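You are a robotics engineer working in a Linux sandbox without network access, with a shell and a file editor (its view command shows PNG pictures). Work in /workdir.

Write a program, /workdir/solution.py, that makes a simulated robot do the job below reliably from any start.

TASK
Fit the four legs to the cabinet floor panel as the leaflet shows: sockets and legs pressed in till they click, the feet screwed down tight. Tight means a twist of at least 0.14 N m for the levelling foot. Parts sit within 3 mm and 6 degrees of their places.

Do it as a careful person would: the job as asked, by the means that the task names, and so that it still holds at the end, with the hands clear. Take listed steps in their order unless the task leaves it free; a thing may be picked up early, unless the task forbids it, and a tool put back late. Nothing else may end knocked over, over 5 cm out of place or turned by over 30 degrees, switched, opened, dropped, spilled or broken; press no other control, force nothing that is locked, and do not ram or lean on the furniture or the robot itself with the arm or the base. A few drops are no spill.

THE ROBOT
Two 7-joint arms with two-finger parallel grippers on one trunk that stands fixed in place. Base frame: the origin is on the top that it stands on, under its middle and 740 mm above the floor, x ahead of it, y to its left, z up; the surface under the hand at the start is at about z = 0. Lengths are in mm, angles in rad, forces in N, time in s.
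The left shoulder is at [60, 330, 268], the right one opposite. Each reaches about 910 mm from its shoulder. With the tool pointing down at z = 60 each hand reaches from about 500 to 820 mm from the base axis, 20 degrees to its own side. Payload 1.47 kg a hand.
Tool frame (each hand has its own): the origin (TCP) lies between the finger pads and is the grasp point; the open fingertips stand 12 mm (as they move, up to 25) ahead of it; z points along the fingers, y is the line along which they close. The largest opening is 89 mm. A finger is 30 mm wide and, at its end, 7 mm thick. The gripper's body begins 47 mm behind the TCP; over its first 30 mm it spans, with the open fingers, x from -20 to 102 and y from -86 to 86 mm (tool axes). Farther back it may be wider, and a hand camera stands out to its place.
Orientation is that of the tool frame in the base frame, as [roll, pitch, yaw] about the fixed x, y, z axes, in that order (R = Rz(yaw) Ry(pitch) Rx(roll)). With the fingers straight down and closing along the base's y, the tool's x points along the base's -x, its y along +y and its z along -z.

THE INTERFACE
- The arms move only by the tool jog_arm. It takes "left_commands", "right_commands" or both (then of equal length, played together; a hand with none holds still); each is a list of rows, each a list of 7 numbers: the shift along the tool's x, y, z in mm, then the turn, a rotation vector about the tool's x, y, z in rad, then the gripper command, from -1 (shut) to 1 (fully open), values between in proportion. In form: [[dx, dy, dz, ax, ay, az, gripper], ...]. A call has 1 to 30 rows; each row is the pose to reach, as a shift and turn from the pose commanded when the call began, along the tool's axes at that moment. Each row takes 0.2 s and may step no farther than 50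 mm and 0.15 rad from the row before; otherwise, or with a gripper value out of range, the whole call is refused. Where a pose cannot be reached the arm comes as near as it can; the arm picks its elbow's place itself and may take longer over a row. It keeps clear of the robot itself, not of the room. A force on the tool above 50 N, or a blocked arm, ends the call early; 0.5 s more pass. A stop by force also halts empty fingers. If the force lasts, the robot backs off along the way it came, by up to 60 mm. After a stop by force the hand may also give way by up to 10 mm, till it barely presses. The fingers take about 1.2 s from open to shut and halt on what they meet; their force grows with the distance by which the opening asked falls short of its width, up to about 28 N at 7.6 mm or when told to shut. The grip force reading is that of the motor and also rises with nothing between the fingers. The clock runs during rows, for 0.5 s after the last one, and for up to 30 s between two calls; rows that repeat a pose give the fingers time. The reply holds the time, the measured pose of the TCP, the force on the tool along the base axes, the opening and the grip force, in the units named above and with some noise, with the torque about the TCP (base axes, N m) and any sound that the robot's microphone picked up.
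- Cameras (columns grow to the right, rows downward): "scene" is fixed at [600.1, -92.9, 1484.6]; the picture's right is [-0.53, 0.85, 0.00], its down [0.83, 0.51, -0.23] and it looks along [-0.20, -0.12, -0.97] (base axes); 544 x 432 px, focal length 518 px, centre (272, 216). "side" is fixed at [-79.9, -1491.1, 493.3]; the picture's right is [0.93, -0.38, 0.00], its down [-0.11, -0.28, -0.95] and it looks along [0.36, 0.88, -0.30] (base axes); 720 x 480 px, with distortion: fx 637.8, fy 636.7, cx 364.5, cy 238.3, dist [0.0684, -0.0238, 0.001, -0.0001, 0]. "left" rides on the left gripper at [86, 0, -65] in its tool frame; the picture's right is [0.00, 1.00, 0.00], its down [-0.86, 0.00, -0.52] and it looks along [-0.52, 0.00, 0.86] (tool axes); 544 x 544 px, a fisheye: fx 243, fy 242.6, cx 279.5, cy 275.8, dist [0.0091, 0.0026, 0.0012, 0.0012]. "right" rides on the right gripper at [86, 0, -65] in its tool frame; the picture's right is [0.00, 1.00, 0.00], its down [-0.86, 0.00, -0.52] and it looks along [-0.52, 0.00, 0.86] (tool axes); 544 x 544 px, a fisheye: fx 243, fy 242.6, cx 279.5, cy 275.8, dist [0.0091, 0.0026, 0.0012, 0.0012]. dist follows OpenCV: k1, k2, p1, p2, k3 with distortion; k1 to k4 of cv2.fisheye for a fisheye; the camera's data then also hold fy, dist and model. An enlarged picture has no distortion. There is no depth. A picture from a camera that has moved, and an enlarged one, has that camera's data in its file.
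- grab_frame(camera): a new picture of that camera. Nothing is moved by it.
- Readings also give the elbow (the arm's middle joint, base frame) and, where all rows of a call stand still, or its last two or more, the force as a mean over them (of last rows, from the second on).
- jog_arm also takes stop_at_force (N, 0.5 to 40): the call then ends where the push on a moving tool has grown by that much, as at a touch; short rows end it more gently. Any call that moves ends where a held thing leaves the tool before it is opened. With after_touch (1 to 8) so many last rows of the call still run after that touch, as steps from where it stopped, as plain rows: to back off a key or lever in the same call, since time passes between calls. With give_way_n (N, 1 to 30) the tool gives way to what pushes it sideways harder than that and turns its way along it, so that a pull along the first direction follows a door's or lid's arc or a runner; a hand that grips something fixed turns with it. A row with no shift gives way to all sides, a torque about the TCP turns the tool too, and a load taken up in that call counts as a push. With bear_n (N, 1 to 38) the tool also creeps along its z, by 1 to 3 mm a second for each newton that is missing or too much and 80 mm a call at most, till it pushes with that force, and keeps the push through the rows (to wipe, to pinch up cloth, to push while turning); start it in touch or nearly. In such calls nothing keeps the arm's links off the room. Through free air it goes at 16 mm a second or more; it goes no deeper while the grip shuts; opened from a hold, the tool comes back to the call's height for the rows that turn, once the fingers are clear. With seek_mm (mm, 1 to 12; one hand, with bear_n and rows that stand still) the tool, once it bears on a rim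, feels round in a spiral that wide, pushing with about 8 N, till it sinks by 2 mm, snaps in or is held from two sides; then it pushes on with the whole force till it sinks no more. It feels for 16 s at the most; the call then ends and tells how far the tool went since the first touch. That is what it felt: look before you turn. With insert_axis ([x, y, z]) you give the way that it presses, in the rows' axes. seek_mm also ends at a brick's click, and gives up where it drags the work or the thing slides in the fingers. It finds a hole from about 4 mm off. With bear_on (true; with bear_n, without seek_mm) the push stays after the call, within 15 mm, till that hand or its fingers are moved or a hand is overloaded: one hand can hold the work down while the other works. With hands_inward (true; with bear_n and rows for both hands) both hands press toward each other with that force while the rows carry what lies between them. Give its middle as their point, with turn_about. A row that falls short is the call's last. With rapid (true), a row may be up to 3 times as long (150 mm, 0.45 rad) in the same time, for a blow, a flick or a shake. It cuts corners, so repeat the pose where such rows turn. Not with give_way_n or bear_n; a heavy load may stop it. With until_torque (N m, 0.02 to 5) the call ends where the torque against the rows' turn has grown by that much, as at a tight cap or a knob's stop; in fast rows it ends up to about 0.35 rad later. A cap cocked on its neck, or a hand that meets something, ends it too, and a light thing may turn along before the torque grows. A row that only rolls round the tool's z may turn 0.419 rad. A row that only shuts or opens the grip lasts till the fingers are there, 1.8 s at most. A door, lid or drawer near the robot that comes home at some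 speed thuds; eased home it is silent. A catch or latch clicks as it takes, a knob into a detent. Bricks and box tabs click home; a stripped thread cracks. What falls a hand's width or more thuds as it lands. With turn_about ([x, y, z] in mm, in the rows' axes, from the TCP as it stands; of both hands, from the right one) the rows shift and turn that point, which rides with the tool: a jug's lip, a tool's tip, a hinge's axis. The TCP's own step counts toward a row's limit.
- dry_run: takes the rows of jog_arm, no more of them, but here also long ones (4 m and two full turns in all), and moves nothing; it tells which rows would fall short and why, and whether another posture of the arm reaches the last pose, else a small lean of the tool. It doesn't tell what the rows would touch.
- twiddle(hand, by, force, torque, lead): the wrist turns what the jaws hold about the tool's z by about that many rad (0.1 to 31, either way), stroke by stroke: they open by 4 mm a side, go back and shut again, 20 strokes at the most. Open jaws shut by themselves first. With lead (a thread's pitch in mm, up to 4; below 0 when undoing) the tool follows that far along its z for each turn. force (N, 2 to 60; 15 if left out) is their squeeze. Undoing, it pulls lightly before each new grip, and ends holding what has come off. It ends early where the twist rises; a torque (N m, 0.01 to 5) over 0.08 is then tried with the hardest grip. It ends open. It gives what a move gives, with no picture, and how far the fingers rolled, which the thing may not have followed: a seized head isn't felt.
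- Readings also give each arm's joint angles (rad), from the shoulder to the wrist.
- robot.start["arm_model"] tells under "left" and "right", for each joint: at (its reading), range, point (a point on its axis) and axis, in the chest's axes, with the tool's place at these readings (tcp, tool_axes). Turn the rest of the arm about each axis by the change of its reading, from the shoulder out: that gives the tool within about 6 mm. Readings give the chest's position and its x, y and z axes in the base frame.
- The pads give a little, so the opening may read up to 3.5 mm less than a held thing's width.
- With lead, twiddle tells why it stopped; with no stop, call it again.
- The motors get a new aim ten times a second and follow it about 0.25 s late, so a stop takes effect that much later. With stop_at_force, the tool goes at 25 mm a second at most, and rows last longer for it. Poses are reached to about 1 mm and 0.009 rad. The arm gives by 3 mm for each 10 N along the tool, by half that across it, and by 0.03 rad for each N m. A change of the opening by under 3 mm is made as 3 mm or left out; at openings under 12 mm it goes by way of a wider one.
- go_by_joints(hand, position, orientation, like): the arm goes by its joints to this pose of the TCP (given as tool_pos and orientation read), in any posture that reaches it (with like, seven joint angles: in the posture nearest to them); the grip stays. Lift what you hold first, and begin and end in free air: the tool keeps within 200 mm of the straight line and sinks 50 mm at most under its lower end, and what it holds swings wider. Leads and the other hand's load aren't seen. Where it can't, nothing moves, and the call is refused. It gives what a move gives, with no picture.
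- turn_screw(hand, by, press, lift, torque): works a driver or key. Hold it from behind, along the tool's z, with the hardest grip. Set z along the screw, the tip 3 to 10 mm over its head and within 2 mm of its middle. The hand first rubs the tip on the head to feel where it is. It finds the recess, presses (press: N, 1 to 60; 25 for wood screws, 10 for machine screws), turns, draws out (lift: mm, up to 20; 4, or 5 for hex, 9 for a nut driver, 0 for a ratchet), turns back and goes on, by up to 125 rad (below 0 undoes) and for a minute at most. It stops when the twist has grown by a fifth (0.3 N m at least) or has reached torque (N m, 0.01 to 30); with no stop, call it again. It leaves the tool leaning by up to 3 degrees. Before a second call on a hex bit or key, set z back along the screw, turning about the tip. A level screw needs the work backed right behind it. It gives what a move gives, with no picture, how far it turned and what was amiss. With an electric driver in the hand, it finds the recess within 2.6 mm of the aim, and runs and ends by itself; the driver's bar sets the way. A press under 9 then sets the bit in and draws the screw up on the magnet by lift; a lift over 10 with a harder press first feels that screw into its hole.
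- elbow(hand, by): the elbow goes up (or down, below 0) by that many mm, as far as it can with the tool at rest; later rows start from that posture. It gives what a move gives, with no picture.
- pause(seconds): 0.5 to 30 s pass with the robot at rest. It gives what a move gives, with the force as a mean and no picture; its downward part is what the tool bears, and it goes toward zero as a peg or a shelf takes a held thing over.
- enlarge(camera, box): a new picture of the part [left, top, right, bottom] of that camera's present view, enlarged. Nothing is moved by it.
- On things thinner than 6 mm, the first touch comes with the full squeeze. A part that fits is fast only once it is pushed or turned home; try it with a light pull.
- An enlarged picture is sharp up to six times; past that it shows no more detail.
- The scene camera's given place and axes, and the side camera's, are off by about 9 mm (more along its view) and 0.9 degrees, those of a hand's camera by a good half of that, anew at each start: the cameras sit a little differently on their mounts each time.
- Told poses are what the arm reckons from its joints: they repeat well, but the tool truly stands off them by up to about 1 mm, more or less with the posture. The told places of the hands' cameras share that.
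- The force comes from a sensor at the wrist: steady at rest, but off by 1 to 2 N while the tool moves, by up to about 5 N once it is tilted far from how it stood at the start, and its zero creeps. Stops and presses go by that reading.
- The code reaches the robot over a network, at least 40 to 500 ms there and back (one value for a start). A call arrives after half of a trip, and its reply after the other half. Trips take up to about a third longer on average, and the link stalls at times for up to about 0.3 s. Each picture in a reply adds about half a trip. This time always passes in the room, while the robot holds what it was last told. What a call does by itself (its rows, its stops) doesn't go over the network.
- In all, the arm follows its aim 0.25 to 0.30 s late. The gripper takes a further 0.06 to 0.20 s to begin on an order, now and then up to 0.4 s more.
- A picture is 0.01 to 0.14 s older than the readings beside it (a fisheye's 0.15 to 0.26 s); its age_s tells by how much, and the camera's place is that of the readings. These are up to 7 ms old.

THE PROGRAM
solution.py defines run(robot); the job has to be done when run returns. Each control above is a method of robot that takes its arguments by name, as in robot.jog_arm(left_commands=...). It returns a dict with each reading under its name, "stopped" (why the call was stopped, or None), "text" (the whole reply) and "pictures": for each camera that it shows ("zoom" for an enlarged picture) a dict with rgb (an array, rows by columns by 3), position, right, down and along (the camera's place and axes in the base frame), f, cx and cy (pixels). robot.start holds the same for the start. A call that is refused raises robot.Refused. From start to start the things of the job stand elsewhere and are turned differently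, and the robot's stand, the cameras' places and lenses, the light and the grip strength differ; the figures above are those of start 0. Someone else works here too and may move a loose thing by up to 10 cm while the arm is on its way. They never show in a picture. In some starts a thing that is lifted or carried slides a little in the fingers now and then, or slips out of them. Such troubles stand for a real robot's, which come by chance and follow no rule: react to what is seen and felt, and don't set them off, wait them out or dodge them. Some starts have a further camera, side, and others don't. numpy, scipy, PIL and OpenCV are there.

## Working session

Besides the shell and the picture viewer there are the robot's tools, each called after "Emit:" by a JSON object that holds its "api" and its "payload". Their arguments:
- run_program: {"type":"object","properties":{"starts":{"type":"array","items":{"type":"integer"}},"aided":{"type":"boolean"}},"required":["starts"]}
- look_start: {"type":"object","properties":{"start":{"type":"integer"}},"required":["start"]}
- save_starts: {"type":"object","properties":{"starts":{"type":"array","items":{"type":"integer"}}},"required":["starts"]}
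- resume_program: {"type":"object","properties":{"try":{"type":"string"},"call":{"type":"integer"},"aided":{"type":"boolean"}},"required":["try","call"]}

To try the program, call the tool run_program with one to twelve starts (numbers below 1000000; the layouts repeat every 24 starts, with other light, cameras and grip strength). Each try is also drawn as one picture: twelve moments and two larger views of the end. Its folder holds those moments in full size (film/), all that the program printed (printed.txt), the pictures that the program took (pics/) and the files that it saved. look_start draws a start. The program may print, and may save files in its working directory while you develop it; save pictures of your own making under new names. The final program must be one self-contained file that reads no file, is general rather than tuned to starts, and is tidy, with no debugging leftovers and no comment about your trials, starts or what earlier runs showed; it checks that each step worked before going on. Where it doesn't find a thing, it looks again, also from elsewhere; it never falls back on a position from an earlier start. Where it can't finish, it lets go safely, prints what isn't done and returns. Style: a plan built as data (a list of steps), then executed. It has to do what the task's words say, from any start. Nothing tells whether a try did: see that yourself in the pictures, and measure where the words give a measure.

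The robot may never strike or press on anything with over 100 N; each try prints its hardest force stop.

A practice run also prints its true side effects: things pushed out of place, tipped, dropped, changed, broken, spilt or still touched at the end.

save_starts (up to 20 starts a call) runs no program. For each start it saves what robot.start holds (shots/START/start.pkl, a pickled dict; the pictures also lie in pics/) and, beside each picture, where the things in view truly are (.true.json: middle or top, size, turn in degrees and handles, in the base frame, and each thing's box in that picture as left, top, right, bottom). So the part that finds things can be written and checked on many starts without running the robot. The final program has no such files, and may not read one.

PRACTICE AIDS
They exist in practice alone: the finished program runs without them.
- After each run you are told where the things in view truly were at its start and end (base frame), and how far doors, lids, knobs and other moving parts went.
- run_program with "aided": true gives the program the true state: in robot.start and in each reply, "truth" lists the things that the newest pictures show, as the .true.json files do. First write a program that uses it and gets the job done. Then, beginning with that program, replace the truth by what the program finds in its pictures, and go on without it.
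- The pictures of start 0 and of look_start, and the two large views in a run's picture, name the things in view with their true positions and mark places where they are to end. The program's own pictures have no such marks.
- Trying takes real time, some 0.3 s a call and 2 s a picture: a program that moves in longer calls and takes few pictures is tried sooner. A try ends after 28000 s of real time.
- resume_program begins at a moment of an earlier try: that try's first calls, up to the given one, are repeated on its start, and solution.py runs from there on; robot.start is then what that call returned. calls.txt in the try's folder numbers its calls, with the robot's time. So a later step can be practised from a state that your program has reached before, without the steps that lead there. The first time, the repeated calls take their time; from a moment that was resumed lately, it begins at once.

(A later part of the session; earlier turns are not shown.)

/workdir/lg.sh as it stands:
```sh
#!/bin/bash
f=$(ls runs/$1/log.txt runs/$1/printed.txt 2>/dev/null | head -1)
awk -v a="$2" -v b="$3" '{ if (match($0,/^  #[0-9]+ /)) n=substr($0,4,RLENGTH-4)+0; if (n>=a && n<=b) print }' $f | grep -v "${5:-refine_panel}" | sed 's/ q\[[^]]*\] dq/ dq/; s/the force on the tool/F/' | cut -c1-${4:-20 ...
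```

```bash
cd /workdir && python3 dg.py 034 | cut -c1-220; ./lg.sh 034_start94 80 240 190 | grep -v 'go_ ' | grep -v refine_panel | head -130
```

```text
## 034_start41 done 17/17 #400 visits 0 stops 0 softbear 2 refused 0 seat 0.1/0.89 0.1/0.88 0.3/0.96 0.2/0.94 0.3/0.60 0.4/0.46 0.2/0.42 -0.2/0.39 -1.0/0.72 -1.6/0.68 -1.8/0.59 -1.6/0.67
## 034_start76 done 17/17 #416 visits 1 stops 0 softbear 1 refused 0 seat 0.5/0.93 0.2/0.83 0.7/0.96 0.5/0.94 0.5/0.69 0.5/0.52 0.8/0.58 0.8/0.57 -0.5/0.69 -0.5/0.65 -1.0/0.58 -0.9/0.63
    #376 screw down foot 4: the fingers did not get round the foot
## 034_start77 done 17/17 #417 visits 0 stops 0 softbear 0 refused 3 seat 0.9/0.97 0.1/0.95 0.3/0.94 1.0/0.95 0.1/0.56 0.2/0.57 -0.0/0.47 0.4/0.32 -1.1/0.71 -0.7/0.66 -1.2/0.63 -1.1/0.73
    #93    find_hold (0.0s) end [ 6.27  0.   46.35] d [3.47 0.25 0.66] tilt -1.0 sup 0.91 hits 36
## 034_start78 done 17/17 #407 visits 0 stops 0 softbear 3 refused 0 seat 0.1/0.92 0.9/0.92 0.4/0.95 0.4/0.97 -0.2/0.42 0.6/0.32 0.3/0.41 0.3/0.41 -0.5/0.70 -0.2/0.54 -1.1/0.62 -1.2/0.68
## 034_start79 done 17/17 #422 visits 0 stops 1 softbear 0 refused 1 seat 0.4/0.88 0.2/0.92 0.5/0.88 0.6/0.88 0.6/0.62 0.6/0.59 -0.3/0.47 0.6/0.56 -0.5/0.68 -0.8/0.67 -0.5/0.64 -0.7/0.63
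    #241 press in leg 4: the leg has to be taken in another way
## 034_start80 done 17/17 #438 visits 0 stops 1 softbear 3 refused 2 seat 0.2/0.91 0.5/0.95 0.7/0.94 0.4/0.95 0.4/0.61 0.3/0.47 -0.2/0.46 0.7/0.34 -0.6/0.67 -8.5/0.30 -0.5/0.65 -1.2/0.64
    #236    find_hold (0.2s) end [47.75  0.   46.03] d [-1.45  0.41  1.03] tilt -0.5 sup 0.51 hits 29
    #316 screw down foot 2: the foot has to be taken in another way
## 034_start81 done 17/17 #413 visits 0 stops 0 softbear 0 refused 1 seat 0.3/0.95 0.3/0.84 0.3/0.93 0.5/0.95 0.5/0.64 0.6/0.61 0.3/0.40 1.1/0.60 -0.9/0.69 -0.7/0.69 -0.6/0.70 -0.9/0.72
    #92 press in socket 2: the fingers did not get round the socket
    #163    find_hold (0.1s) end [36.14  0.   59.29] d [-14.79   0.4   12.6 ] tilt -13.0 sup 0.80 hits 49
    #211    find_hold (0.1s) end [35.55  0.   58.76] d [ 0.94  0.17 -0.54] tilt 0.6 sup 0.50 hits 29
## 034_start82 done 17/17 #403 visits 0 stops 0 softbear 0 refused 0 seat 0.1/0.93 0.2/0.93 0.5/0.94 0.5/0.95 0.6/0.56 0.2/0.49 0.7/0.60 0.2/0.51 -0.9/0.67 -1.2/0.63 -1.5/0.59 -1.5/0.56
    #183    find_hold (0.3s) end [-53.1   0.   30.3] d [-0.1   0.3  -3.84] tilt -4.1 sup 0.66 hits 34
    #334    find_hold (0.1s) end [ 0.31  0.   39.27] d [1.52 0.24 2.18] tilt 3.9 sup 0.28 hits 13
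## 034_start83 done 17/17 #424 visits 0 stops 1 softbear 3 refused 2 seat 0.6/0.96 0.3/0.86 0.3/0.92 0.5/0.89 0.4/0.43 0.6/0.49 0.3/0.66 0.4/0.57 -0.2/0.72 -0.6/0.66 -0.8/0.69 -0.6/0.69
## 034_start84 done 17/17 #434 visits 1 stops 2 softbear 2 refused 1 seat 0.3/0.94 0.3/0.96 0.4/0.94 0.5/0.95 0.2/0.47 0.1/0.57 -0.3/0.21 0.0/0.42 -0.9/0.69 -1.1/0.69 -0.8/0.68 -1.0/0.70
## 034_start87 done 17/17 #503 visits 1 stops 2 softbear 4 refused 2 seat 0.4/0.94 0.1/0.83 0.5/0.91 0.6/0.95 0.7/0.62 -0.2/0.50 0.7/0.38 0.5/0.48 -1.0/0.72 -0.5/0.72 -0.9/0.59 -1.4/0.62
    #249 press in leg 4: the leg has to be taken in another way
      #266 t446 jog r [ 567.5 -312.9   89.3] tilt45 w31.9 F[-0.2, 0.2, 0.4] {'bear_n': 38.0, 'seek_mm': 5} he first touch=[-0.5, 0.1, -25.7] heard=snap STOP stopped in row 3 
      #348 t710 twi r [ 181.4 -378.6  146.5] tilt0 w56.4 F[-0.1, -1.0, 0.2] {'by': np.float64(1.1), 'torque': 0.22} fingers rolled=0.0 strokes=0 STOP the wrist has no room to roll
## 034_start94 done 4/17 #495 visits 67 stops 8 softbear 0 refused 0 seat 
    #90 press in socket 1: the socket has to be taken in another way
      #97 t185 go_ r [359.1 300.5 115.8] tilt0 w11.2 F[-0.4, -0.5, 0.1]  dq0.02 dp0.9 STOP stopped (right hand): the held thing left the tool
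    #99 press in socket 1: a socket has slipped out of the right hand
    #184 press in socket 1: the socket has to be taken in another way
    #191 press in socket 1: the socket is not where it was
    #229 press in socket 1: the socket does not go into hole 1
    #317 press in socket 1: the socket has to be taken in another way
    #324 press in socket 1: the socket is not where it was
    #420 press in socket 1: the socket has to be taken in another way
    #428 press in socket 1: the socket is not where it was
    #494 press in socket 1: the socket has to be taken in another way
    #495 Not done: press in socket 1; press in socket 2; press in socket 3; press in socket 4; press in leg 1; press in leg 2; press in leg 3; press in leg 4; 
  #83 t159 jog l [450.  102.8  65.9] tilt45 w41.6 F[-0.1, 1.2, 0.9] {'stop_at_force': 5.0} STOP stopped in row 4 (left hand): touch
  #84 t161 jog l [450.  102.9  65.8] tilt45 w57.6 F[0.0, 1.2, 0.5] 
  #85 t162 jog l [451.3 102.5 165.7] tilt45 w57.6 F[0.2, 0.9, -0.2] 
    transfer (0.3s) right s0(440,110)r408 angle 0 open 62.0 cost 1.0 hole [353.08 304.99] spot None
  #90 pic 18 right
    search (2.1s) s0(438,110)r235 f0(664,42)r400 f0(234,-111)r1053 s2(637,175,-139)r1048
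    notice (2.2s)  | loose ffffllllssss doubts 6
press in socket 1: the socket has to be taken in another way
    transfer (0.3s) right s0(438,110)r235 angle 0 open 62.0 cost 0.9 hole [359.33 300.02] spot None
  #92 pic 19 right
    search (1.3s) s0(438,110)r235 f0(664,42)r400 f0(234,-111)r1580 s2(637,175,-140)r1067
    notice (1.4s)  | loose ffffllllssss doubts 6
  #93 t176 jog r [439.  109.7 121.4] tilt0 w62.0 F[-0.4, -0.2, 0.4] 
  #94 t179 jog r [437.8 109.9  61.5] tilt0 w62.0 F[0.1, -0.3, 0.4] {'stop_at_force': 6.0}
  #95 t181 jog r [437.9 109.9  61.7] tilt0 w42.4 F[-0.1, -0.4, 0.5] 
  #96 t183 jog r [436.9 109.6 161.7] tilt0 w42.4 F[-0.5, -0.2, -0.6] 
  #99 t188 jog r [359.1 300.3 115.5] tilt0 w16.0 F[-0.4, -0.4, 0.1] 
press in socket 1: a socket has slipped out of the right hand
  #101 t192 jog r [366.  288.  168.4] tilt0 w88.8 F[-0.2, -0.3, 0.1] 
  #103 pic 20 right
    search (1.2s) s0(73,142)r416 f0(133,-20)r494 f0(666,44)r709 l0(172,277,-176)r301 l0(167,-178,-90)r621 s3(363,309,80)r615
    notice (1.4s)  | loose ffffllllssss doubts 1
    visit (6.0s) [359. 300.   0.]
  #106 pic 21 right
    search (0.5s) f0(663,39)r259 f0(740,-200)r300 f0(230,-114)r529 l0(885,-87,93)r333 l0(161,-177,-87)r1242 l0(625,-133,-126)r273
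    notice (0.8s)  | loose ffffllllssss doubts 0
    visit (4.8s) [ 650. -100.    0.]
  #109 pic 22 right
    search (0.3s) f0(663,38)r344 f0(743,-206)r526 s0(643,171)r309 s0(864,14)r494 l0(627,-137,-125)r413 l0(887,-91,95)r550
    notice (0.4s)  | loose ffffllllssss doubts 0
    visit (4.2s) [820. 150.   0.]
  #113 t212 jog l [ 90.4 -93.7 238.9] tilt20 w88.8 F[0.5, 0.0, 0.4] 
  #115 pic 23 left
    search (0.8s) f0(130,-15)r357 f0(232,-107)r358 s0(71,147)r439 f0(665,43)r699 l0(626,-130,-127)r625 l0(164,-169,-90)r334 l0(171,270,0)r719
    notice (1.0s)  | loose ffffllllssss doubts 0
    visit (8.6s) [  90. -170.    0.]
  #120 pic 24 left
    search (0.1s) s0(71,147)r403 f0(232,-107)r701 l0(172,282,-176)r492
    notice (0.2s)  | loose ffffllllssss doubts 0
    visit (6.2s) [-120.  110.    0.]
  #126 pic 25 left
    search (0.5s) f0(736,-200)r431 s0(859,14)r559 l0(881,-89,93)r558 l0(624,-131,-126)r340
    notice (0.6s)  | loose ffffllllssss doubts 1
    visit (6.1s) [ 690. -350.    0.]
  #130 pic 26 left
    search (0.1s) s0(865,14)r333 l0(886,-90,94)r635 s0(645,173)r651
    notice (0.2s)  | loose ffffllllssss doubts 1
    visit (4.4s) [950. 280.   0.]
  #135 pic 27 left
    search (0.5s) f0(127,-15)r489 f0(231,-106)r602 l0(163,-169,-91)r456
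    notice (0.6s)  | loose ffffllllssss doubts 1
    visit (6.7s) [ -20. -360.    0.]
  #140 pic 28 left
    search (0.5s) f0(664,40)r319 s0(646,173)r314 s0(865,16)r788 l0(171,273,-170)r1015 s0(370,295)r546
    notice (0.5s)  | loose ffffllllssss doubts 1
    visit (6.6s) [580. 200.   0.]
  #144 pic 29 left
    search (0.4s) s0(347,313)r607 l0(172,281,-176)r682
    notice (0.5s)  | loose ffffllllssss doubts 1
    visit (6.5s) [-20. 340.   0.]
  #150 pic 30 left
    search (0.4s) f0(233,-107)r255 l0(163,-170,-90)r299
    notice (0.5s)  | loose ffffllllssss doubts 1
    visit (7.1s) [ 150. -380.    0.]
  #156 pic 31 right
    search (0.1s) f0(738,-203)r315 s0(861,13)r324 l0(882,-90,94)r339
    notice (0.1s)  | loose ffffllllssss doubts 1
    visit (7.3s) [ 970. -210.    0.]
  #162 pic 32 left
    search (0.5s) f0(130,-15)r286 s0(71,146)r371 l0(172,283,-176)r475
    notice (0.6s)  | loose ffffllllssss doubts 1
    visit (7.6s) [-70. -10.   0.]
  #169 pic 33 right
    search (0.2s) f0(736,-202)r389 f0(228,-114)r1401
    notice (0.3s)  | loose ffffllllssss doubts 1
    visit (9.6s) [ 650. -390.    0.]
  #172 pic 34 right
    search (0.8s) f0(233,-110)r370 f0(130,-19)r408 f0(739,-197)r544 f0(662,43)r469 s0(69,141)r472 s0(642,175)r491 s0(863,20)r616 l0(164,-174,-90)r415 f0(201,282)r1548 l0(885,-85,-80)r1111 l0
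    notice (0.9s)  | loose ffffllllssss doubts 1
    visit (4.4s) [350. -50.   0.]
  #175 pic 35 right
    search (0.5s) f0(667,40)r393 s0(647,173)r321 l0(625,-125,-129)r1092
    notice (0.7s)  | loose ffffllllssss doubts 1
    visit (5.1s) [530. 290.   0.]
    transfer (9.7s) left s0(370,295)r546 angle -45 open 62.0 cost 3.9 hole [361.79 298.3 ] spot [425.16  95.16  51.07]
  #180 pic 36 left
    search (2.9s) f0(135,-13)r496 s0(75,146)r455 s3(372,300,-21)r343 l0(172,280,-177)r371 f0(236,-105)r1105
    notice (3.0s)  | loose ffffllllssss doubts 1
  #183 pic 37 left
    search (1.8s) f0(234,-108)r551 f0(132,-15)r502 l0(171,279,-176)r363 l0(158,-171,-101)r1573 s0(73,145)r974 s3(369,297,-38)r579
    notice (1.8s)  | loose ffffllllssss doubts 1
    visit (6.0s) [372. 300.  42.]
press in socket 1: the socket has to be taken in another way
    transfer (1.4s) right s3(372,300,-21)r343 angle -30 open 62.0 cost 1.8 hole [362.22 301.54] spot [410. 110.  18.]
  #188 pic 38 right
    search (0.2s) f0(237,-112)r516 s0(646,176)r453 l0(172,277,-176)r285 f0(667,42)r1012
    notice (0.3s)  | loose ffffllllssss doubts 1
  #191 pic 39 right
    search (0.8s) f0(132,-21)r473 f0(236,-113)r650 l0(171,277,-176)r279 s0(72,141)r898 l0(166,-173,89)r1264
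    notice (0.9s)  | loose ffffllllssss doubts 2
    visit (3.7s) [372. 300.  42.]
press in socket 1: the socket is not where it was
  #197 pic 40 left
    search (0.2s) f0(233,-108)r276 l0(163,-170,-90)r322
    notice (0.3s)  | loose ffffllllsss doubts 2
    visit (9.6s) [ 200. -410.    0.]
    transfer (0.1s) left s0(647,173)r321 angle 0 open 62.0 cost 1.3 hole [361.94 301.39] spot None
  #201 pic 41 left
    search (2.2s) s0(646,173)r222 f0(665,40)r296 s0(866,15)r371 f0(129,-18)r751 l0(886,-88,94)r446 l0(625,-133,-126)r440
    notice (2.3s)  | loose ffffllllsss doubts 5
  #202 t379 jog l [646.3 173.7 103.5] tilt0 w61.6 F[-0.1, -0.1, -0.2] 
  #203 t382 jog l [645.8 173.2  43.6] tilt0 w61.6 F[-0.2, -0.1, 0.0] {'stop_at_force': 6.0}
  #204 t384 jog l [645.9 173.1  43.7] tilt0 w40.4 F[-0.1, -0.1, 0.0] 
  #205 t385 jog l [645.5 173.4 142.8] tilt0 w40.4 F[-0.1, -0.1, -0.5] 
  #208 pic 42 left
    find_hold (0.3s) end [-0.53  0.   43.63] d [-0.19  0.27 -0.73] tilt -0.3 sup 0.63 hits 20
  #209 t391 jog l [361.8 302.7  96.1] tilt0 w40.4 F[0.0, -0.1, -0.2] 
  #210 t393 jog l [362.3 302.1  83.6] tilt0 w40.4 F[-0.4, -0.3, 1.3] {'stop_at_force': 5.0} STOP stopped in row 2 (left hand): touch
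  #211 t394 jog l [361.3 302.  132.8] tilt1 w40.4 F[0.1, -0.1, -0.5] 
  #214 pic 43 left
    find_hold (0.2s) end [-0.72  0.27 42.89] d [ 0.05  0.03 -0.07] tilt -0.0 sup 0.62 hits 20
  #215 t398 jog l [362.  301.5  95.3] tilt0 w40.4 F[-0.1, -0.1, -0.2] 
  #216 t400 jog l [362.6 301.4  83.3] tilt0 w40.4 F[-0.2, -0.1, 0.5] {'stop_at_force': 5.0} STOP stopped in row 1 (left hand): touch
  #217 t401 jog l [361.5 301.2 133. ] tilt0 w40.4 F[-0.1, -0.3, -0.2] 
  #220 pic 44 left
    find_hold (0.3s) end [-0.67  0.3  42.83] d [-0.04  0.02 -0.01] tilt -0.1 sup 0.61 hits 20
  #221 t405 jog l [361.8 301.5  95.3] tilt0 w40.4 F[-0.1, -0.3, -0.2] 
  #222 t406 jog l [362.4 301.2  83.6] tilt0 w40.4 F[-0.2, -0.2, 0.9] {'stop_at_force': 5.0} STOP stopped in row 1 (left hand): touch
  #223 t408 jog l [361.8 301.4 133.1] tilt0 w40.4 F[0.1, 0.0, -0.3] 
  #226 pic 45 left
```

View /workdir/runs/034_start94/film.png

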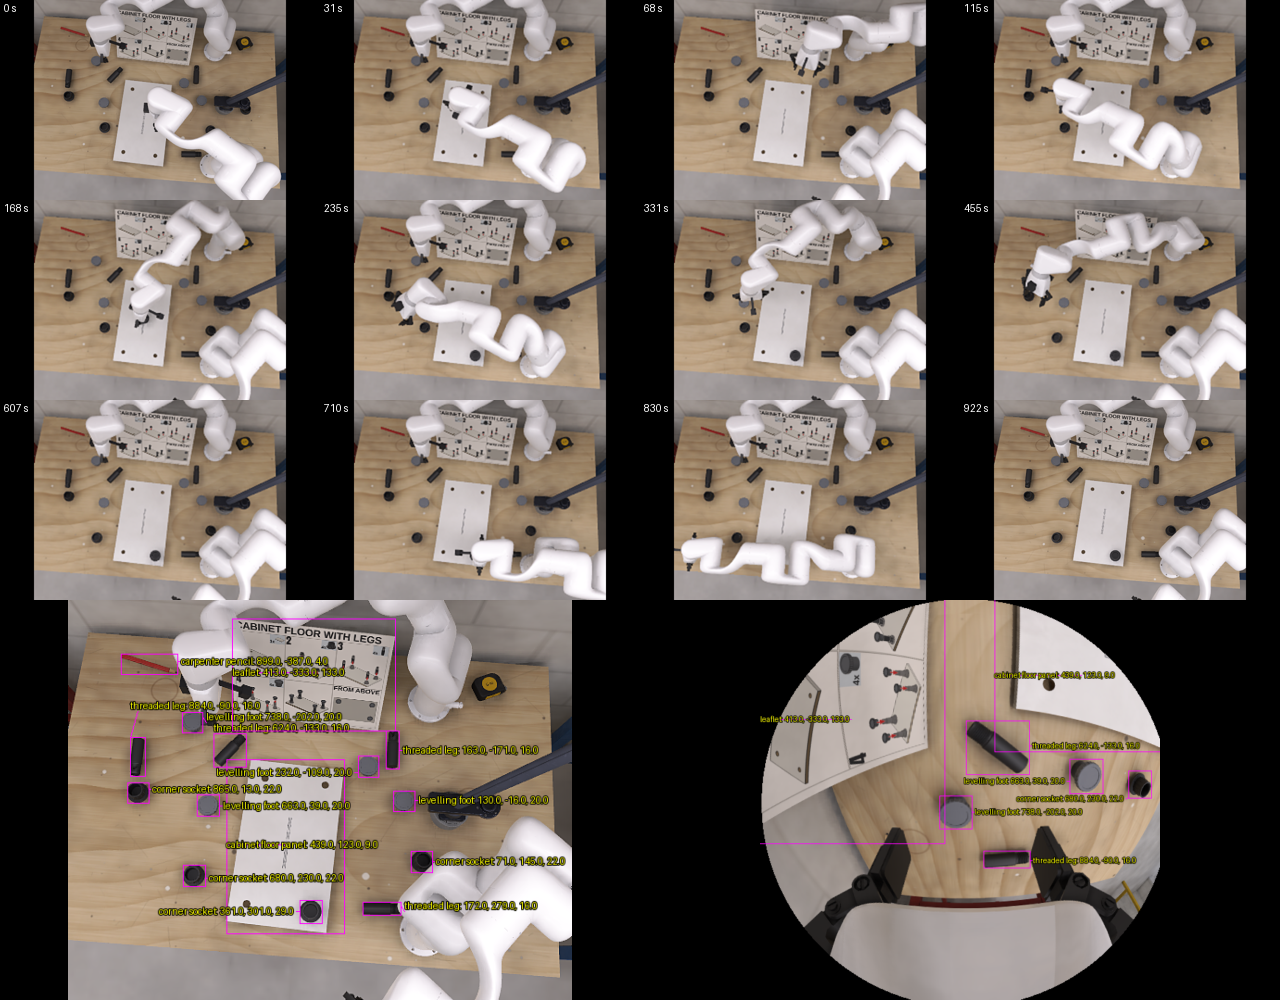

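```bash
cd /workdir && cat src/20_vision.py
```

```text
# ------------------------------------------------------------------ pictures

RED, BLUE = 0, 2
WOOD_TINT = 0.33    # log(red / blue) of the bench top over that of white
GLARE = 0.2         # pixels by which bright areas spread into dark ones
CELL = 10.0
GRID = np.stack(np.meshgrid(np.arange(-700, 1400, CELL), np.arange(-1300, 1300, CELL), indexing='ij'), -1)
Outline = namedtuple('Outline', 'points normals channels')


def at_height(xy, height):
    return np.concatenate([xy, np.full(xy.shape[:-1] + (1,), height)], -1)


def disc(radius):
    return cv2.getStructuringElement(cv2.MORPH_ELLIPSE, (2 * radius + 1,) * 2)


def fill(mask, polygons, value=1):
    for polygon in polygons:
        cv2.fillConvexPoly(mask, np.round(np.clip(polygon, -4e3, 4e3) * 8).astype(np.int32), value, shift=3)
    return mask


class View:
    """A picture with its camera, and the pixels in which the robot is not in the way."""

    def __init__(self, camera, picture, robot_spheres, mount=np.zeros(6)):
        self.camera = camera
        axes = np.array([picture['right'], picture['down'], picture['along']], float).T
        self.told = pose_of(picture['position'], Rotation.from_matrix(axes).as_rotvec())
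        self.focal = np.array([picture['f'], picture.get('fy', picture['f'])])
        self.centre = np.array([picture['cx'], picture['cy']])
        self.fisheye = picture['dist'] if picture.get('model') == 'fisheye' else None
        self.rgb = cv2.GaussianBlur(np.asarray(picture['rgb'], np.float32), (0, 0), 0.8)
        self.size = self.rgb.shape[:2]
        self.robot_spheres = robot_spheres
        self.mount(mount)
        self.sort_colours()

    def mount(self, error):
        """Correct the told pose by the camera's mounting error, and mask the robot."""
        self.pose = self.told @ pose_of(error[:3], error[3:])
        self.to_camera = inverse(self.pose)
        clear = np.ones(self.size, np.uint8)
        if self.fisheye is not None:
            clear[:] = 0
            cv2.circle(clear, (self.size[1] // 2, self.size[0] // 2), self.size[0] // 2 - 9, 1, -1)
        centres, radii = apply(self.to_camera, self.robot_spheres[:, :3]), self.robot_spheres[:, 3]
        distance = length(centres)
        radii = radii + 1.5 + 0.015 * distance
        shown = (distance > 1.2 * radii) & (centres[:, 2] > -0.3 * distance)
        centres, radii, distance = centres[shown], radii[shown], distance[shown]
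        side = np.cross(centres, (0.6, 0.8, 0))
        side /= length(side)[:, None]
        ahead = centres / distance[:, None]
        turn = np.arange(12)[:, None, None] * np.pi / 6
        rims = ahead + np.tan(np.arcsin(radii / distance))[:, None] * (
            np.cos(turn) * side + np.sin(turn) * np.cross(ahead, side))
        fill(clear, self.image_of(rims).swapaxes(0, 1)[(rims[..., 2] > -0.7).all(0)], 0)
        self.clear = clear > 0

    def sort_colours(self):
        """Find the camera's colour cast, and with it the wood and the white."""
        smooth = cv2.blur(self.rgb, (3, 3))
        self.grey = smooth.mean(2)
        tint = np.log((smooth[..., RED] + 2) / (smooth[..., BLUE] + 2))
        counts, edges = np.histogram(tint[(self.grey > 60) & (self.grey < 245)], np.arange(-0.2, 0.8, 0.01))
        counts = np.sqrt(ndimage.gaussian_filter1d(counts.astype(float), 3))
        apart = round(WOOD_TINT * 100)
        cast = edges[np.argmax(counts[:50] + counts[apart:apart + 50])]
        self.tint = tint - cast
        self.wood = (self.tint > WOOD_TINT / 2) & (self.tint < 0.75) & (self.grey > 25)
        wood = self.wood & self.clear
        self.level = np.median(self.grey[wood]) if wood.sum() > 2000 else 0.8 * np.percentile(self.grey, 80)
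        self.wood &= self.grey > 0.3 * self.level
        self.white = (self.tint < WOOD_TINT / 2) & (self.grey > 0.7 * self.level)

    def bend(self, angle):
        return angle * np.polyval([*self.fisheye[::-1], 1], angle * angle)

    def image_of(self, points):
        """Pixels of points that are given in the camera's frame."""
        if self.fisheye is None:
            scale = 1 / np.maximum(points[..., 2], 1e-3)
        else:
            out = np.hypot(points[..., 0], points[..., 1]) + 1e-9
            scale = self.bend(np.arctan2(out, points[..., 2])) / out
        return points[..., :2] * scale[..., None] * self.focal + self.centre

    def project(self, points):
        return self.image_of(apply(self.to_camera, points))

    def ground(self, pixels, height):
        """Where the rays through pixels of a hand camera meet a level plane."""
        flat = (np.asarray(pixels, float) - self.centre) / self.focal
        bent = angle = length(flat)[..., None] + 1e-9
        for _ in range(4):
            angle = angle * bent / self.bend(angle)
        rays = np.concatenate([flat * np.sin(angle) / bent, np.cos(angle)], -1) @ self.pose[:3, :3].T
        return self.pose[:3, 3] + rays * (height - self.pose[2, 3]) / np.minimum(rays[..., 2:], -1e-3)

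    def sample(self, mask, pixels):
        """A mask's values at pixels; zero outside the picture."""
        column, row = np.moveaxis(np.round(np.clip(pixels, -1, 9999)).astype(int), -1, 0)
        inside = (column >= 0) & (column < self.size[1]) & (row >= 0) & (row < self.size[0])
        return mask[row * inside, column * inside] * inside

    def hull(self, corners):
        """The image of a convex solid, as a mask."""
        share = np.linspace(0, 1, 9)[:, None, None, None]
        points = apply(self.to_camera, corners[:, None] * share + corners * (1 - share)).reshape(-1, 3)
        pixels = self.image_of(points[points[:, 2] > 0]).astype(np.float32)
        return fill(np.zeros(self.size, np.uint8), [cv2.convexHull(pixels)[:, 0]] if len(pixels) else []) > 0

    def hide(self, mask):
        self.clear = self.clear & ~mask

    def edges(self, pixels, outline, span):
        """For each pixel, the way along its normal to a bright-to-dark edge, and whether there is one."""
        ways = np.arange(-span - 1, span + 1.01, 0.5)
        probes = (pixels[:, None] + ways[:, None] * outline.normals[:, None]).astype(np.float32)
        rows = np.arange(len(pixels))
        values = cv2.remap(self.rgb, probes, None, cv2.INTER_LINEAR)[rows, :, outline.channels]
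        fall = values[:, :-2] - values[:, 2:]
        weight = 1 - 0.4 * (ways[1:-1] / span) ** 2
        # The panel's own edge is the one that begins in its white top.
        white = values[:, np.maximum(np.arange(fall.shape[1]) - 2, 0)] / (values.max(1, keepdims=True) + 1)
        weight = weight * np.where(outline.channels[:, None] == BLUE, white ** 3, 1)
        best = np.argmax((fall * weight)[:, 2:-2], 1) + 2
        best += np.argmax([fall[rows, best + k] for k in (-1, 0, 1)], 0) - 1
        before, peak, after = (fall[rows, best + k] for k in (-1, 0, 1))
        way = ways[best + 1] - GLARE + 0.25 * (after - before) / np.maximum(2 * peak - before - after, 1e-3)
        found = (peak >= np.maximum(before, after)) & (peak > 2 + 0.03 * values[rows, best])
        return way, found & self.sample(self.clear, pixels + way[:, None] * outline.normals)


# ------------------------------------------------- outlines and their fitting

@lru_cache(maxsize=None)
def rims_of(shape):
    turn = np.arange(32) * np.pi / 16
    return np.array([[(radius * np.cos(a), radius * np.sin(a), z) for z in (low, high) for a in turn]
                     for low, high, radius in shape])


def silhouette(view, shape, relative):
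    """Convex polygons that make up a part's image; relative is its pose in the camera."""
    pixels = view.image_of(apply(relative, rims_of(shape))).astype(np.float32)
    return [cv2.convexHull(rims)[:, 0] for rims in pixels]


def part_outline(view, shape, relative):
    """Points of a part that lie on the border of its image."""
    rims = rims_of(shape)
    pixels = view.image_of(apply(relative, rims))
    hulls = []
    for points, image in zip(rims, pixels):
        order = cv2.convexHull(image.astype(np.float32), returnPoints=False)[:, 0]
        sides = image[np.roll(order, -1)] - image[order]
        inward = sides[:, ::-1] * (-1, 1) / (length(sides)[:, None] + 1e-9)
        spans = points[np.roll(order, -1)] - points[order]
        counts = np.ceil(length(spans) / 4.5).astype(int)
        which = np.repeat(np.arange(len(order)), counts)
        share = np.concatenate([(np.arange(count) + 0.5) / count for count in counts])
        hulls.append((points[order][which] + share[:, None] * spans[which], inward[which],
                      image[order][which] + share[:, None] * sides[which], inward, (inward * image[order]).sum(1)))
    points, normals = [], []
    for hull in hulls:
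        outer = np.ones(len(hull[0]), bool)
        for other in hulls:
            if other is not hull:
                outer &= (hull[2] @ other[3].T - other[4]).min(1) < -0.2
        points.append(hull[0][outer])
        normals.append(hull[1][outer])
    points = np.concatenate(points)
    return Outline(points, np.concatenate(normals), np.full(len(points), RED))


def panel_outline(view, scene, relative):
    """The panel's edges, its empty holes and the borders of the parts fitted to it."""
    half = np.array(PANEL[:2]) / 2
    points, along = [], []
    for axis, side in itertools.product((0, 1), (1, -1)):
        for way in np.arange(4 - half[1 - axis], half[1 - axis] - 3, 6):
            points.append(np.append(np.roll((side * half[axis], way), axis), PANEL[2]))
            along.append(np.append(np.roll((side, 0), axis), 0))
    ring = np.array([(np.cos(a), np.sin(a), 0) for a in np.arange(24) * np.pi / 12])
    outlines = []
    for hole, place in enumerate(HOLES):
        if scene.fitted[hole]:
            foot = pose_of((*place[:2], 0))
            stack = part_outline(view, scene.stack(hole), relative @ foot)
            outlines.append(stack._replace(points=apply(foot, stack.points)))
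        else:
            points += list(place + HOLE_RADIUS * ring)
            along += list(-ring)
    points, outward = np.array(points), np.array(along)
    pixels = view.image_of(apply(relative, points))
    tangents = view.image_of(apply(relative, points + np.cross(UP, outward))) - pixels
    normals = tangents[:, ::-1] * (-1, 1) / (length(tangents)[:, None] + 1e-9)
    outlines.append(Outline(points, normals, np.full(len(points), BLUE)))
    return Outline(*(np.concatenate(column) for column in zip(*outlines)))


def match_edges(view, outline, relative, span):
    """Outline points with the edge found for each, and the number of points in plain view."""
    pixels = view.image_of(apply(relative, outline.points))
    shown = view.sample(view.clear, pixels)
    outline, pixels = Outline(*(column[shown] for column in outline)), pixels[shown]
    if not shown.any():
        return outline.points, outline.normals, np.zeros(0), 0
    way, found = view.edges(pixels, outline, span)
    targets = (pixels * outline.normals).sum(1) + way
    return outline.points[found], outline.normals[found], targets[found], shown.sum()


def fit_edges(views, outline_of, relative_of, spread, spans):
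    """Fit a model to the edges in views.

    relative_of(view, values) is the model's pose in a camera; the values start
    at zero and may stray by spread. Returns them, the share of the visible
    outline that then lies on an edge, and the number of such points.
    """
    spread = np.asarray(spread, float)
    values = np.zeros(len(spread))
    for span in spans:
        matches = []
        for view in views:
            relative = relative_of(view, values)
            matches.append(match_edges(view, outline_of(view, relative), relative, span))

        def misses(trial):
            return np.concatenate([
                (view.image_of(apply(relative_of(view, trial), points)) * normals).sum(1) - targets
                for view, (points, normals, targets, _) in zip(views, matches)])

        miss = misses(values)
        slopes = np.array([misses(values + step) - miss for step in np.diag(spread * 1e-3)]).T * 1e3
        change = np.zeros(len(spread))
        for scale in np.geomspace(span / 2, max(span / 8, 0.5), 6):
            weights = 1 / (1 + ((miss + slopes @ change) / scale) ** 2) ** 2 / 2
            change = -np.linalg.solve((slopes.T * weights) @ slopes + np.eye(len(spread)),
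                                      (slopes.T * weights) @ miss + values / spread)
        values = values + change * spread
    hits = np.exp(-(misses(values) / 0.9) ** 2).sum()
    return values, hits / max(sum(match[3] for match in matches), 1), hits


# ----------------------------------------------- the bench, leaflet and panel

def overhead(views, colour, height):
    """For each cell of the grid: how many views show the colour there, and how many another."""
    having, lacking = np.zeros((2,) + GRID.shape[:2], np.float32)
    for view in views:
        points = at_height(GRID, height)
        pixels = view.project(points)
        steep = length(GRID - view.pose[:2, 3]) < 2.6 * (view.pose[2, 3] - height)
        shown, has = view.sample(view.clear, pixels) & steep, view.sample(getattr(view, colour), pixels)
        having += shown & has
        lacking += shown & ~has
    return having, lacking


def box(x, y, width, depth):
    """A rectangle with soft edges."""
    return np.clip(np.minimum(width / 2 - np.abs(x), depth / 2 - np.abs(y)) / CELL + 0.5, 0, 1)


def best_place(layers, reach, yaws, allowed=True):
    """The score and level pose at which patterns, as functions of x and y, best match their maps."""
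    offsets = np.arange(-reach, reach + 1, CELL)
    dx, dy = np.meshgrid(offsets, offsets, indexing='ij')

    def match(yaw):
        x, y = dx * np.cos(yaw) + dy * np.sin(yaw), dy * np.cos(yaw) - dx * np.sin(yaw)
        score = sum(cv2.filter2D(layer.astype(np.float32), -1, pattern(x, y).astype(np.float32),
                                 borderType=cv2.BORDER_CONSTANT) for layer, pattern in layers)
        score = np.where(allowed, score, -np.inf)
        return score.max(), yaw, tuple(GRID.reshape(-1, 2)[np.argmax(score)])

    yaw = max(map(match, yaws))[1]
    score, yaw, xy = max(map(match, yaw + np.radians([-2, -1, 0, 1, 2])))
    return score, flat_pose(*xy, yaw)


def find_bench(views):
    wood, other = overhead(views, 'wood', 0)
    share = (wood - other) / (wood + other + 0.5)
    inside = np.where(wood > 0, np.maximum(share, 0), 0.3 * share)
    return best_place([(inside, lambda x, y: box(x, y, *BENCH)),
                       (-share, lambda x, y: box(x, y, BENCH[0] + 200, BENCH[1] + 200) - box(x, y, *BENCH))],
                      950, np.radians(np.arange(0, 180, 4)), length(GRID) < 800)[1]


def find_panel(views, allowed):
    """The likeliest place of a white rectangle of the panel's size."""
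    white, other = overhead(views, 'white', PANEL[2])
    share = (white - other) / (white + other + 0.5)
    width, depth = PANEL[:2]
    return best_place([(share, lambda x, y: 3 * box(x, y, width, depth) - 2 * box(x, y, width + 60, depth + 60))],
                      300, np.radians(np.arange(0, 180, 4)), allowed)[1]


def find_leaflet(views, scene):
    """The leaflet hides the wood under it and stands by the wall; returns it and the bench facing that wall."""
    wood, other = overhead(views, 'wood', 0)
    points = at_height(GRID, 0)
    free = (scene.inset(scene.bench, BENCH, points) > 10) & (scene.inset(scene.panel, PANEL, points) < -10)
    hidden = free * (other - 3 * wood) / (other + 3 * wood + 0.3)
    width, depth = LEAFLET[:2]
    options = []
    for half_turn in (0, np.pi):
        bench = scene.bench @ flat_pose(0, 0, half_turn)
        from_wall = BENCH[1] / 2 - apply(inverse(bench), points)[..., 1]
        score, leaflet = best_place(
            [(hidden, lambda x, y: 2 * box(x, y + depth / 4, width, depth / 2)
              - box(x, y + depth / 4 + 20, width + 80, depth / 2 + 40))],
            300, yaw_of(bench) + np.radians(np.arange(-20, 21, 4)), (from_wall > 50) & (from_wall < 300))
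        options.append((score, leaflet, bench))
    return max(options, key=lambda option: option[0])[1:]


def refine_panel(view, scene, panel, spans):
    """The panel's pose from its edges in one view, with the support for it."""
    values, support, hits = fit_edges(
        [view], lambda view, relative: panel_outline(view, scene, relative),
        lambda view, values: view.to_camera @ panel @ flat_pose(*values), (10, 10, 0.05), spans)
    return panel @ flat_pose(*values), support, hits


def slid(held, shift, pivot):
    """A part's pose in the hand once it has shifted and pivoted between the pads."""
    return pose_of(shift + 10 * UP, (0, pivot, 0)) @ shifted(held, -10 * UP)


def refine_hold(view, shape, held):
    """A part's pose in the hand from its edges, with the support for it."""
    tool = view.to_camera @ view.told @ inverse(CAMERA)
    values, support, hits = fit_edges(
        [view], lambda view, relative: part_outline(view, shape, relative),
        lambda view, values: tool @ slid(held, values[:3], values[3]), (2, 0.7, 2, 0.05), (16, 9, 4, 2))
    return slid(held, values[:3], values[3]), support, hits


def find_hold(view, shape, held, down):
    """The same, also where the part has slid far; down is in the tool's axes."""
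    found = refine_hold(view, shape, held)
    if found[1] < 0.7:
        fits = [refine_hold(view, shape, slid(held, slide * down * (1, 0, 1), pivot))
                for slide in (0, 6, 12, 18) for pivot in (-0.4, -0.2, 0, 0.2, 0.4)]
        best = max(fits, key=lambda fit: fit[1] * (fit[2] > 20))
        if best[1] > max(found[1] + 0.2, 0.6) and best[2] > 20:
            return refine_hold(view, shape, best[0])
    return found


def seat_error(view, scene, hole):
    """How far the topmost part in a hole stands over its seat, with the support for it."""
    shape = scene.stack(hole)[-2:]
    values, support, _ = fit_edges(
        [view], lambda view, relative: part_outline(view, shape, relative),
        lambda view, values: view.to_camera @ scene.hole_pose(hole, values[0]), (5,), (12, 6, 3, 2))
    return values[0], support


def calibrate(views, scene):
    """One hand camera's mounting error and the panel's pose, from several views of it."""
    values, support, hits = fit_edges(
        views, lambda view, relative: panel_outline(view, scene, relative),
        lambda view, values: inverse(view.told @ pose_of(values[:3], values[3:6]))
        @ scene.panel @ flat_pose(*values[6:]),
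        (6, 6, 10, 0.01, 0.01, 0.01, 15, 15, 0.05), (14, 9, 5, 3, 2, 2))
    return values[:6], scene.panel @ flat_pose(*values[6:]), support, hits
```

```bash
cd /workdir && cat src/30_parts.py; cat replay.py; ./lg.sh 034_start94 20 104 190 | grep -v 'go_ ' | grep -e refine_panel -e calibrate -e pic -e transfer
```

```text
# ----------------------------------------------------------- the loose parts

SIGHT = 680.0       # parts are looked for up to this far from a hand camera
Fit = namedtuple('Fit', 'score area part')


class PartFinder:
    """Explains the patches of one hand-camera view that are neither wood nor panel."""

    def __init__(self, view, scene):
        self.view, self.scene = view, scene
        self.kinds = [kind for kind in SHAPES if scene.needed(kind)]
        pixels = np.stack(np.meshgrid(*(np.arange(0.5, size, 2) for size in view.size[::-1])), -1)
        self.places = cv2.resize(view.ground(pixels, PANEL[2]).astype(np.float32), view.size[::-1])
        on_panel = scene.inset(scene.panel, PANEL, self.places) > 3
        on_bench = scene.inset(scene.bench, BENCH, self.places) > 35
        self.range = length(self.places - view.pose[:3, 3])
        dark = view.grey < 0.42 * view.level
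        bluish = (view.tint < -0.085) & (view.grey < 1.05 * view.level)
        neutral = (view.tint < WOOD_TINT / 2) & (view.grey < 1.1 * view.level)
        white = cv2.dilate(view.grey * (on_panel & view.clear), np.ones((81, 81), np.uint8))
        patch = np.where(on_panel, dark | bluish | (view.grey < 0.5 * white), neutral | (dark & (view.tint * view.grey < 0.11 * view.level)))
        corners = np.array(list(itertools.product(*((-size / 2 - 3, size / 2 + 3) for size in PANEL[:2]), (0, PANEL[2]))))
        panel_side = view.hull(apply(scene.panel, corners)) & ~on_panel
        doubtful = (panel_side | ~on_bench) & ~(bluish & on_bench) & (view.grey > 0.25 * view.level)
        self.known = view.clear & ~doubtful & (self.range < SIGHT + 150)
        self.patch = cv2.morphologyEx((patch & self.known).astype(np.uint8), cv2.MORPH_OPEN, disc(1)) > 0
        self.yellow = (view.tint > 1.0) & (view.rgb[..., 1] > 0.6 * view.rgb[..., RED]) & self.known & on_bench
        self.yellow &= view.rgb[..., RED] > 0.7 * view.level
        for hole in range(len(HOLES)):
            self.explain(scene.stack(hole) or ((PANEL[2] - 1, PANEL[2], HOLE_RADIUS + 2),), scene.hole_pose(hole))

    def cover(self, shape, pose):
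        return fill(np.zeros(self.view.size, np.uint8), silhouette(self.view, shape, self.view.to_camera @ pose))

    def explain(self, shape, pose):
        self.known &= cv2.dilate(self.cover(shape, pose), disc(2)) == 0

    def shares(self, part):
        """How much of a part's image is in plain view, how much of that is patch, and how much around it."""
        cover = self.cover(part.shape, part.pose)
        x, y, width, height = cv2.boundingRect(cover)
        margin = max(2, min(width, height) // 7)
        window = np.s_[max(y - 2 * margin, 0):y + height + 2 * margin, max(x - 2 * margin, 0):x + width + 2 * margin]
        cover, known, patch = cover[window], self.known[window], self.patch[window]
        inside = (cv2.erode(cover, disc(1)) > 0) & known
        around = (cv2.dilate(cover, disc(margin + 1)) > cv2.dilate(cover, disc(1))) & known
        if inside.sum() < 40:
            return 0, 0, 1, inside, window
        whole = cv2.contourArea(cv2.convexHull(np.concatenate(
            silhouette(self.view, part.shape, self.view.to_camera @ part.pose))))
        return (cover & known).sum() / whole, patch[inside].mean(), patch[around].sum() / (around.sum() + 1), inside, window

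    def refine(self, kind, rest, xy, yaw):
        """Fit one guess to the edges and judge it."""
        view, shape = self.view, SHAPES[kind]
        floor = self.scene.floor((*xy, 0))
        start = resting_pose(kind, rest, (0, 0), yaw, floor)
        distance = length((*xy, floor) - view.pose[:3, 3])
        scale = view.focal[0] / distance
        values, support, hits = fit_edges(
            [view], lambda view, relative: part_outline(view, shape, relative),
            lambda view, values: view.to_camera @ flat_pose(*(xy + values[:2]), values[2]) @ start,
            (15, 15, 0.3 if abs(start[2, 2]) < 0.99 else 1e-6), [round(2 + size * scale) for size in (7, 5, 3, 2, 0)])
        part = Part(kind, rest, flat_pose(*(xy + values[:2]), values[2]) @ start, distance)
        shown, filled, spill, inside, window = self.shares(part)
        if shown < 0.45 or filled < 0.7 or hits < 12 or self.yellow[window][inside].mean() > 0.01:
            return Fit(0, 0, part)
        brightness = np.percentile(view.grey[window][inside], 75) / view.level
        wrong_colour = max(0.58 - brightness, 0) if kind == 'foot' else max(brightness - 0.55, 0)
        score = support * min(filled + 0.1, 1) - 0.5 * spill - len(self.kinds) * wrong_colour - 0.06 * (rest > 0)
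        part.distance = distance / min(shown + 0.15, 1) ** 2 / np.clip(score / 0.6, 0.5, 1)
        return Fit(score, inside.sum(), part)

    def guesses(self, seed, rests, every_heading=False):
        """For each kind of rest, the place and heading near a pixel that best cover the patch."""
        view = self.view
        reach = int(min(115 * view.focal[0] / self.range[seed[1], seed[0]], 220)) + 4
        zoom = min(36 / reach, 1)
        size = round(2 * reach * zoom)
        warp = np.array([[zoom, 0, (reach - seed[0]) * zoom], [0, zoom, (reach - seed[1]) * zoom]])
        evidence = cv2.warpAffine(self.known * (2 * self.patch.astype(np.float32) - 1), warp, (size, size))
        floor = self.scene.floor(self.places[seed[1], seed[0]])
        found = []
        for kind, rest in rests:
            options = []
            standing = abs(np.sin(RESTS[kind][rest])) > 0.99
            for yaw in [0] if standing else np.arange(19) * 2 * np.pi / 19:
                middle = Part(kind, rest, resting_pose(kind, rest, (0, 0), yaw, floor)).middle
                pose = resting_pose(kind, rest, view.ground(seed, middle[2])[:2], yaw, floor)
                polygons = [(polygon - seed + reach) * zoom
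                            for polygon in silhouette(view, SHAPES[kind], view.to_camera @ pose)]
                cover = fill(np.zeros((size, size), np.uint8), polygons)
                x, y, width, height = cv2.boundingRect(cover)
                if min(width, height) < 2:
                    continue
                cover = cover[y:y + height, x:x + width].astype(np.float32)
                gain = cv2.matchTemplate(evidence, cover, cv2.TM_CCORR)
                # The seed has to stay inside the part.
                rows, columns = size // 2 - np.array(np.nonzero(cover))
                valid = (rows >= 0) & (columns >= 0) & (rows < gain.shape[0]) & (columns < gain.shape[1])
                if valid.any():
                    rows, columns = rows[valid], columns[valid]
                    best = np.argmax(gain[rows, columns])
                    pixel = seed + np.array([columns[best] - x, rows[best] - y]) / zoom
                    options.append((gain[rows[best], columns[best]], kind, rest, view.ground(pixel, middle[2])[:2], yaw))
            if every_heading or standing:
                found += options
            elif options:
                *best, yaw = max(options, key=lambda option: option[0])
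                found += [(*best, yaw), (*best, yaw + np.pi)]
        most = max((guess[0] for guess in found), default=0)
        return [guess[1:] for guess in found if guess[0] > (0.7 if every_heading else 0.5) * most]

    def identify(self, seed):
        """The part that best explains the patch at a pixel, or None. Less usual rests are tried only in doubt."""
        usual = [(kind, 0) for kind in self.kinds]
        unusual = [(kind, rest) for kind in self.kinds for rest in range(1, len(RESTS[kind]))]
        fits = [self.refine(*guess) for guess in self.guesses(seed, usual)]
        if all(fit.score < 0.75 for fit in fits):
            former = [(old.kind, old.rest, old.middle[:2], yaw_of(old.pose)) for old in self.scene.loose
                      if old.kind in self.kinds and self.cover(old.shape, old.pose)[seed[1], seed[0]]]
            fits += [self.refine(*guess) for guess in self.guesses(seed, unusual) + former]
        if all(fit.score < 0.55 for fit in fits) and self.range[seed[1], seed[0]] < 400:
            fits += [self.refine(*guess) for guess in self.guesses(seed, usual + unusual, every_heading=True)]
        largest = max((fit.area for fit in fits), default=0)
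        rated = sorted(((fit.score + 0.3 * fit.area / largest, fit.part) for fit in fits if fit.score > 0.3),
                       key=lambda option: -option[0])
        if not rated:
            return None
        rating, part = rated[0]
        rival = max((score for score, other in rated if not other.is_like(part)), default=0)
        part.distance /= min(0.5 + 5 * (rating - rival), 1)
        return part

    def search(self, sight):
        """The parts in view, and the places of patches that no part explains."""
        parts, doubts = [], []
        tried = self.range > sight
        for _ in range(20):
            thickness = cv2.distanceTransform((self.patch & self.known).astype(np.uint8), cv2.DIST_L2, 3)
            thickness *= (thickness > 2.5) * ~tried * self.range / self.view.focal[0]
            seed = np.array(cv2.minMaxLoc(thickness)[3])
            if thickness.max() < 10:
                break
            part = self.identify(seed)
            if part:
                parts.append(part)
                self.explain(part.shape, part.pose)
            else:
                doubts.append(self.places[seed[1], seed[0]])
                tried |= length(self.places - doubts[-1]) < 35
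        return parts, doubts

    def is_gone(self, part):
        shown, filled = self.shares(part)[:2]
        return shown > 0.5 and filled < 0.4

    def clutter(self):
        """Places of the black and yellow things that are no part of the job."""
        count, _, stats, centres = cv2.connectedComponentsWithStats(self.yellow.astype(np.uint8))
        return [self.view.ground(centres[i], 45)[:2] for i in range(1, count) if stats[i, cv2.CC_STAT_AREA] > 15]


import sys,glob,pickle,os
import numpy as np
from PIL import Image
import build, mm
np.set_printoptions(suppress=True, linewidth=200, precision=2)
S={}
exec(build.source(),S)
globals().update({k:v for k,v in S.items() if not k.startswith('__')})
class FakeRobot:
    start={}
    class Refused(Exception): pass
def load(run):
    run=f'runs/{run}' if os.path.isdir(f'runs/{run}') else glob.glob(f'runs/{run}*')[0]
    rec=pickle.load(open(glob.glob(run+'/**/rec.pkl',recursive=True)[0],'rb'))
    return run,rec,mm.pics(run)
def job_at(r,P):
    j=Job.__new__(Job)
    j.rig=Rig(FakeRobot()); j.rig.readings=dict(r['readings']); j.rig.offsets=r['offsets']
    j.scene=sc=Scene(); sc.bench,sc.leaflet,sc.panel,sc.fitted,sc.clutter=r['bench'],r['leaflet'],r['panel'],r['fitted'],list(r['clutter'])
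    sc.loose=[Part(*q) for q in r['loose']]
    j.mounts=r['mounts']; j.load=None
    if r['load']:
        h,k,g=r['load']; j.load=Load(h,Part(k,0,np.eye(4)),Grasp(*g))
    j.seen=np.zeros(GRID.shape[:2],bool); j.doubts=[]
    pic=dict(r['picture']); pic['rgb']=np.array(Image.open(P[r['n']-1]).convert('RGB'))
    return j,pic
if __name__=='__main__':
    run,rec,P=load(sys.argv[1])
    for n in sys.argv[2:]:
        r=[x for x in rec if x['n']==int(n)][0]
        j,pic=job_at(r,P)
        v=j.view(r['camera'],pic); j.look=lambda c:v; j.follow_panel(v)
        f0=PartFinder.refine
        def ref(self,*a):
            f=f0(self,*a); s=self.shares(f.part)
            print('   ',a[0],a[1],np.round(a[2]),round(np.degrees(a[3])),'->',f.part.middle.round(),f'score {f.score:.2f} area {f.area} shown {s[0]:.2f} filled {s[1]:.2f} spill {s[2]:.2f}')
            return f
        PartFinder.refine=ref
        print(n,'level',v.level,'clutter',j.scene.clutter)
        j.notice(v); print([(p.kind,p.rest,p.middle.round(),p.distance) for p in j.scene.loose],j.doubts)
        PartFinder.refine=f0
        F=PartFinder(v,j.scene)
        im=pic['rgb'].copy(); im[~F.known]//=3; im[F.patch]=(255,0,0)
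        Image.fromarray(im).save('m2.png')
  #20 pic 6 left
  #23 pic 7 left
  #26 pic 8 left
  #29 pic 9 left
    calibrate (0.2s) 4 views mount [-0.82 -0.26  3.87] [ 0.01 -0.1  -0.31] panel(439.8,123.7,87.9) sup 0.92 hits 1100
Done: calibrate the left camera
== calibrate the right camera (call 29, real 31s)
  #33 pic 10 right
  #37 pic 11 right
  #43 pic 12 right
  #46 pic 13 right
    calibrate (1.3s) 4 views mount [ -0.13   7.72 -10.35] [ 0.09 -0.78 -0.06] panel(437.8,123.9,88.4) sup 0.91 hits 1124
Done: calibrate the right camera
  #56 pic 14 left
  #62 pic 15 left
    transfer (2.9s) left s0(-119,15)r391 angle -45 open 54.0 cost 4.8 hole [359.96 300.35] spot [440. 110.  18.]
  #69 pic 16 left
  #72 pic 17 left
    transfer (0.3s) right s0(440,110)r408 angle 0 open 62.0 cost 1.0 hole [353.08 304.99] spot None
  #90 pic 18 right
    transfer (0.3s) right s0(438,110)r235 angle 0 open 62.0 cost 0.9 hole [359.33 300.02] spot None
  #92 pic 19 right
  #103 pic 20 right
```

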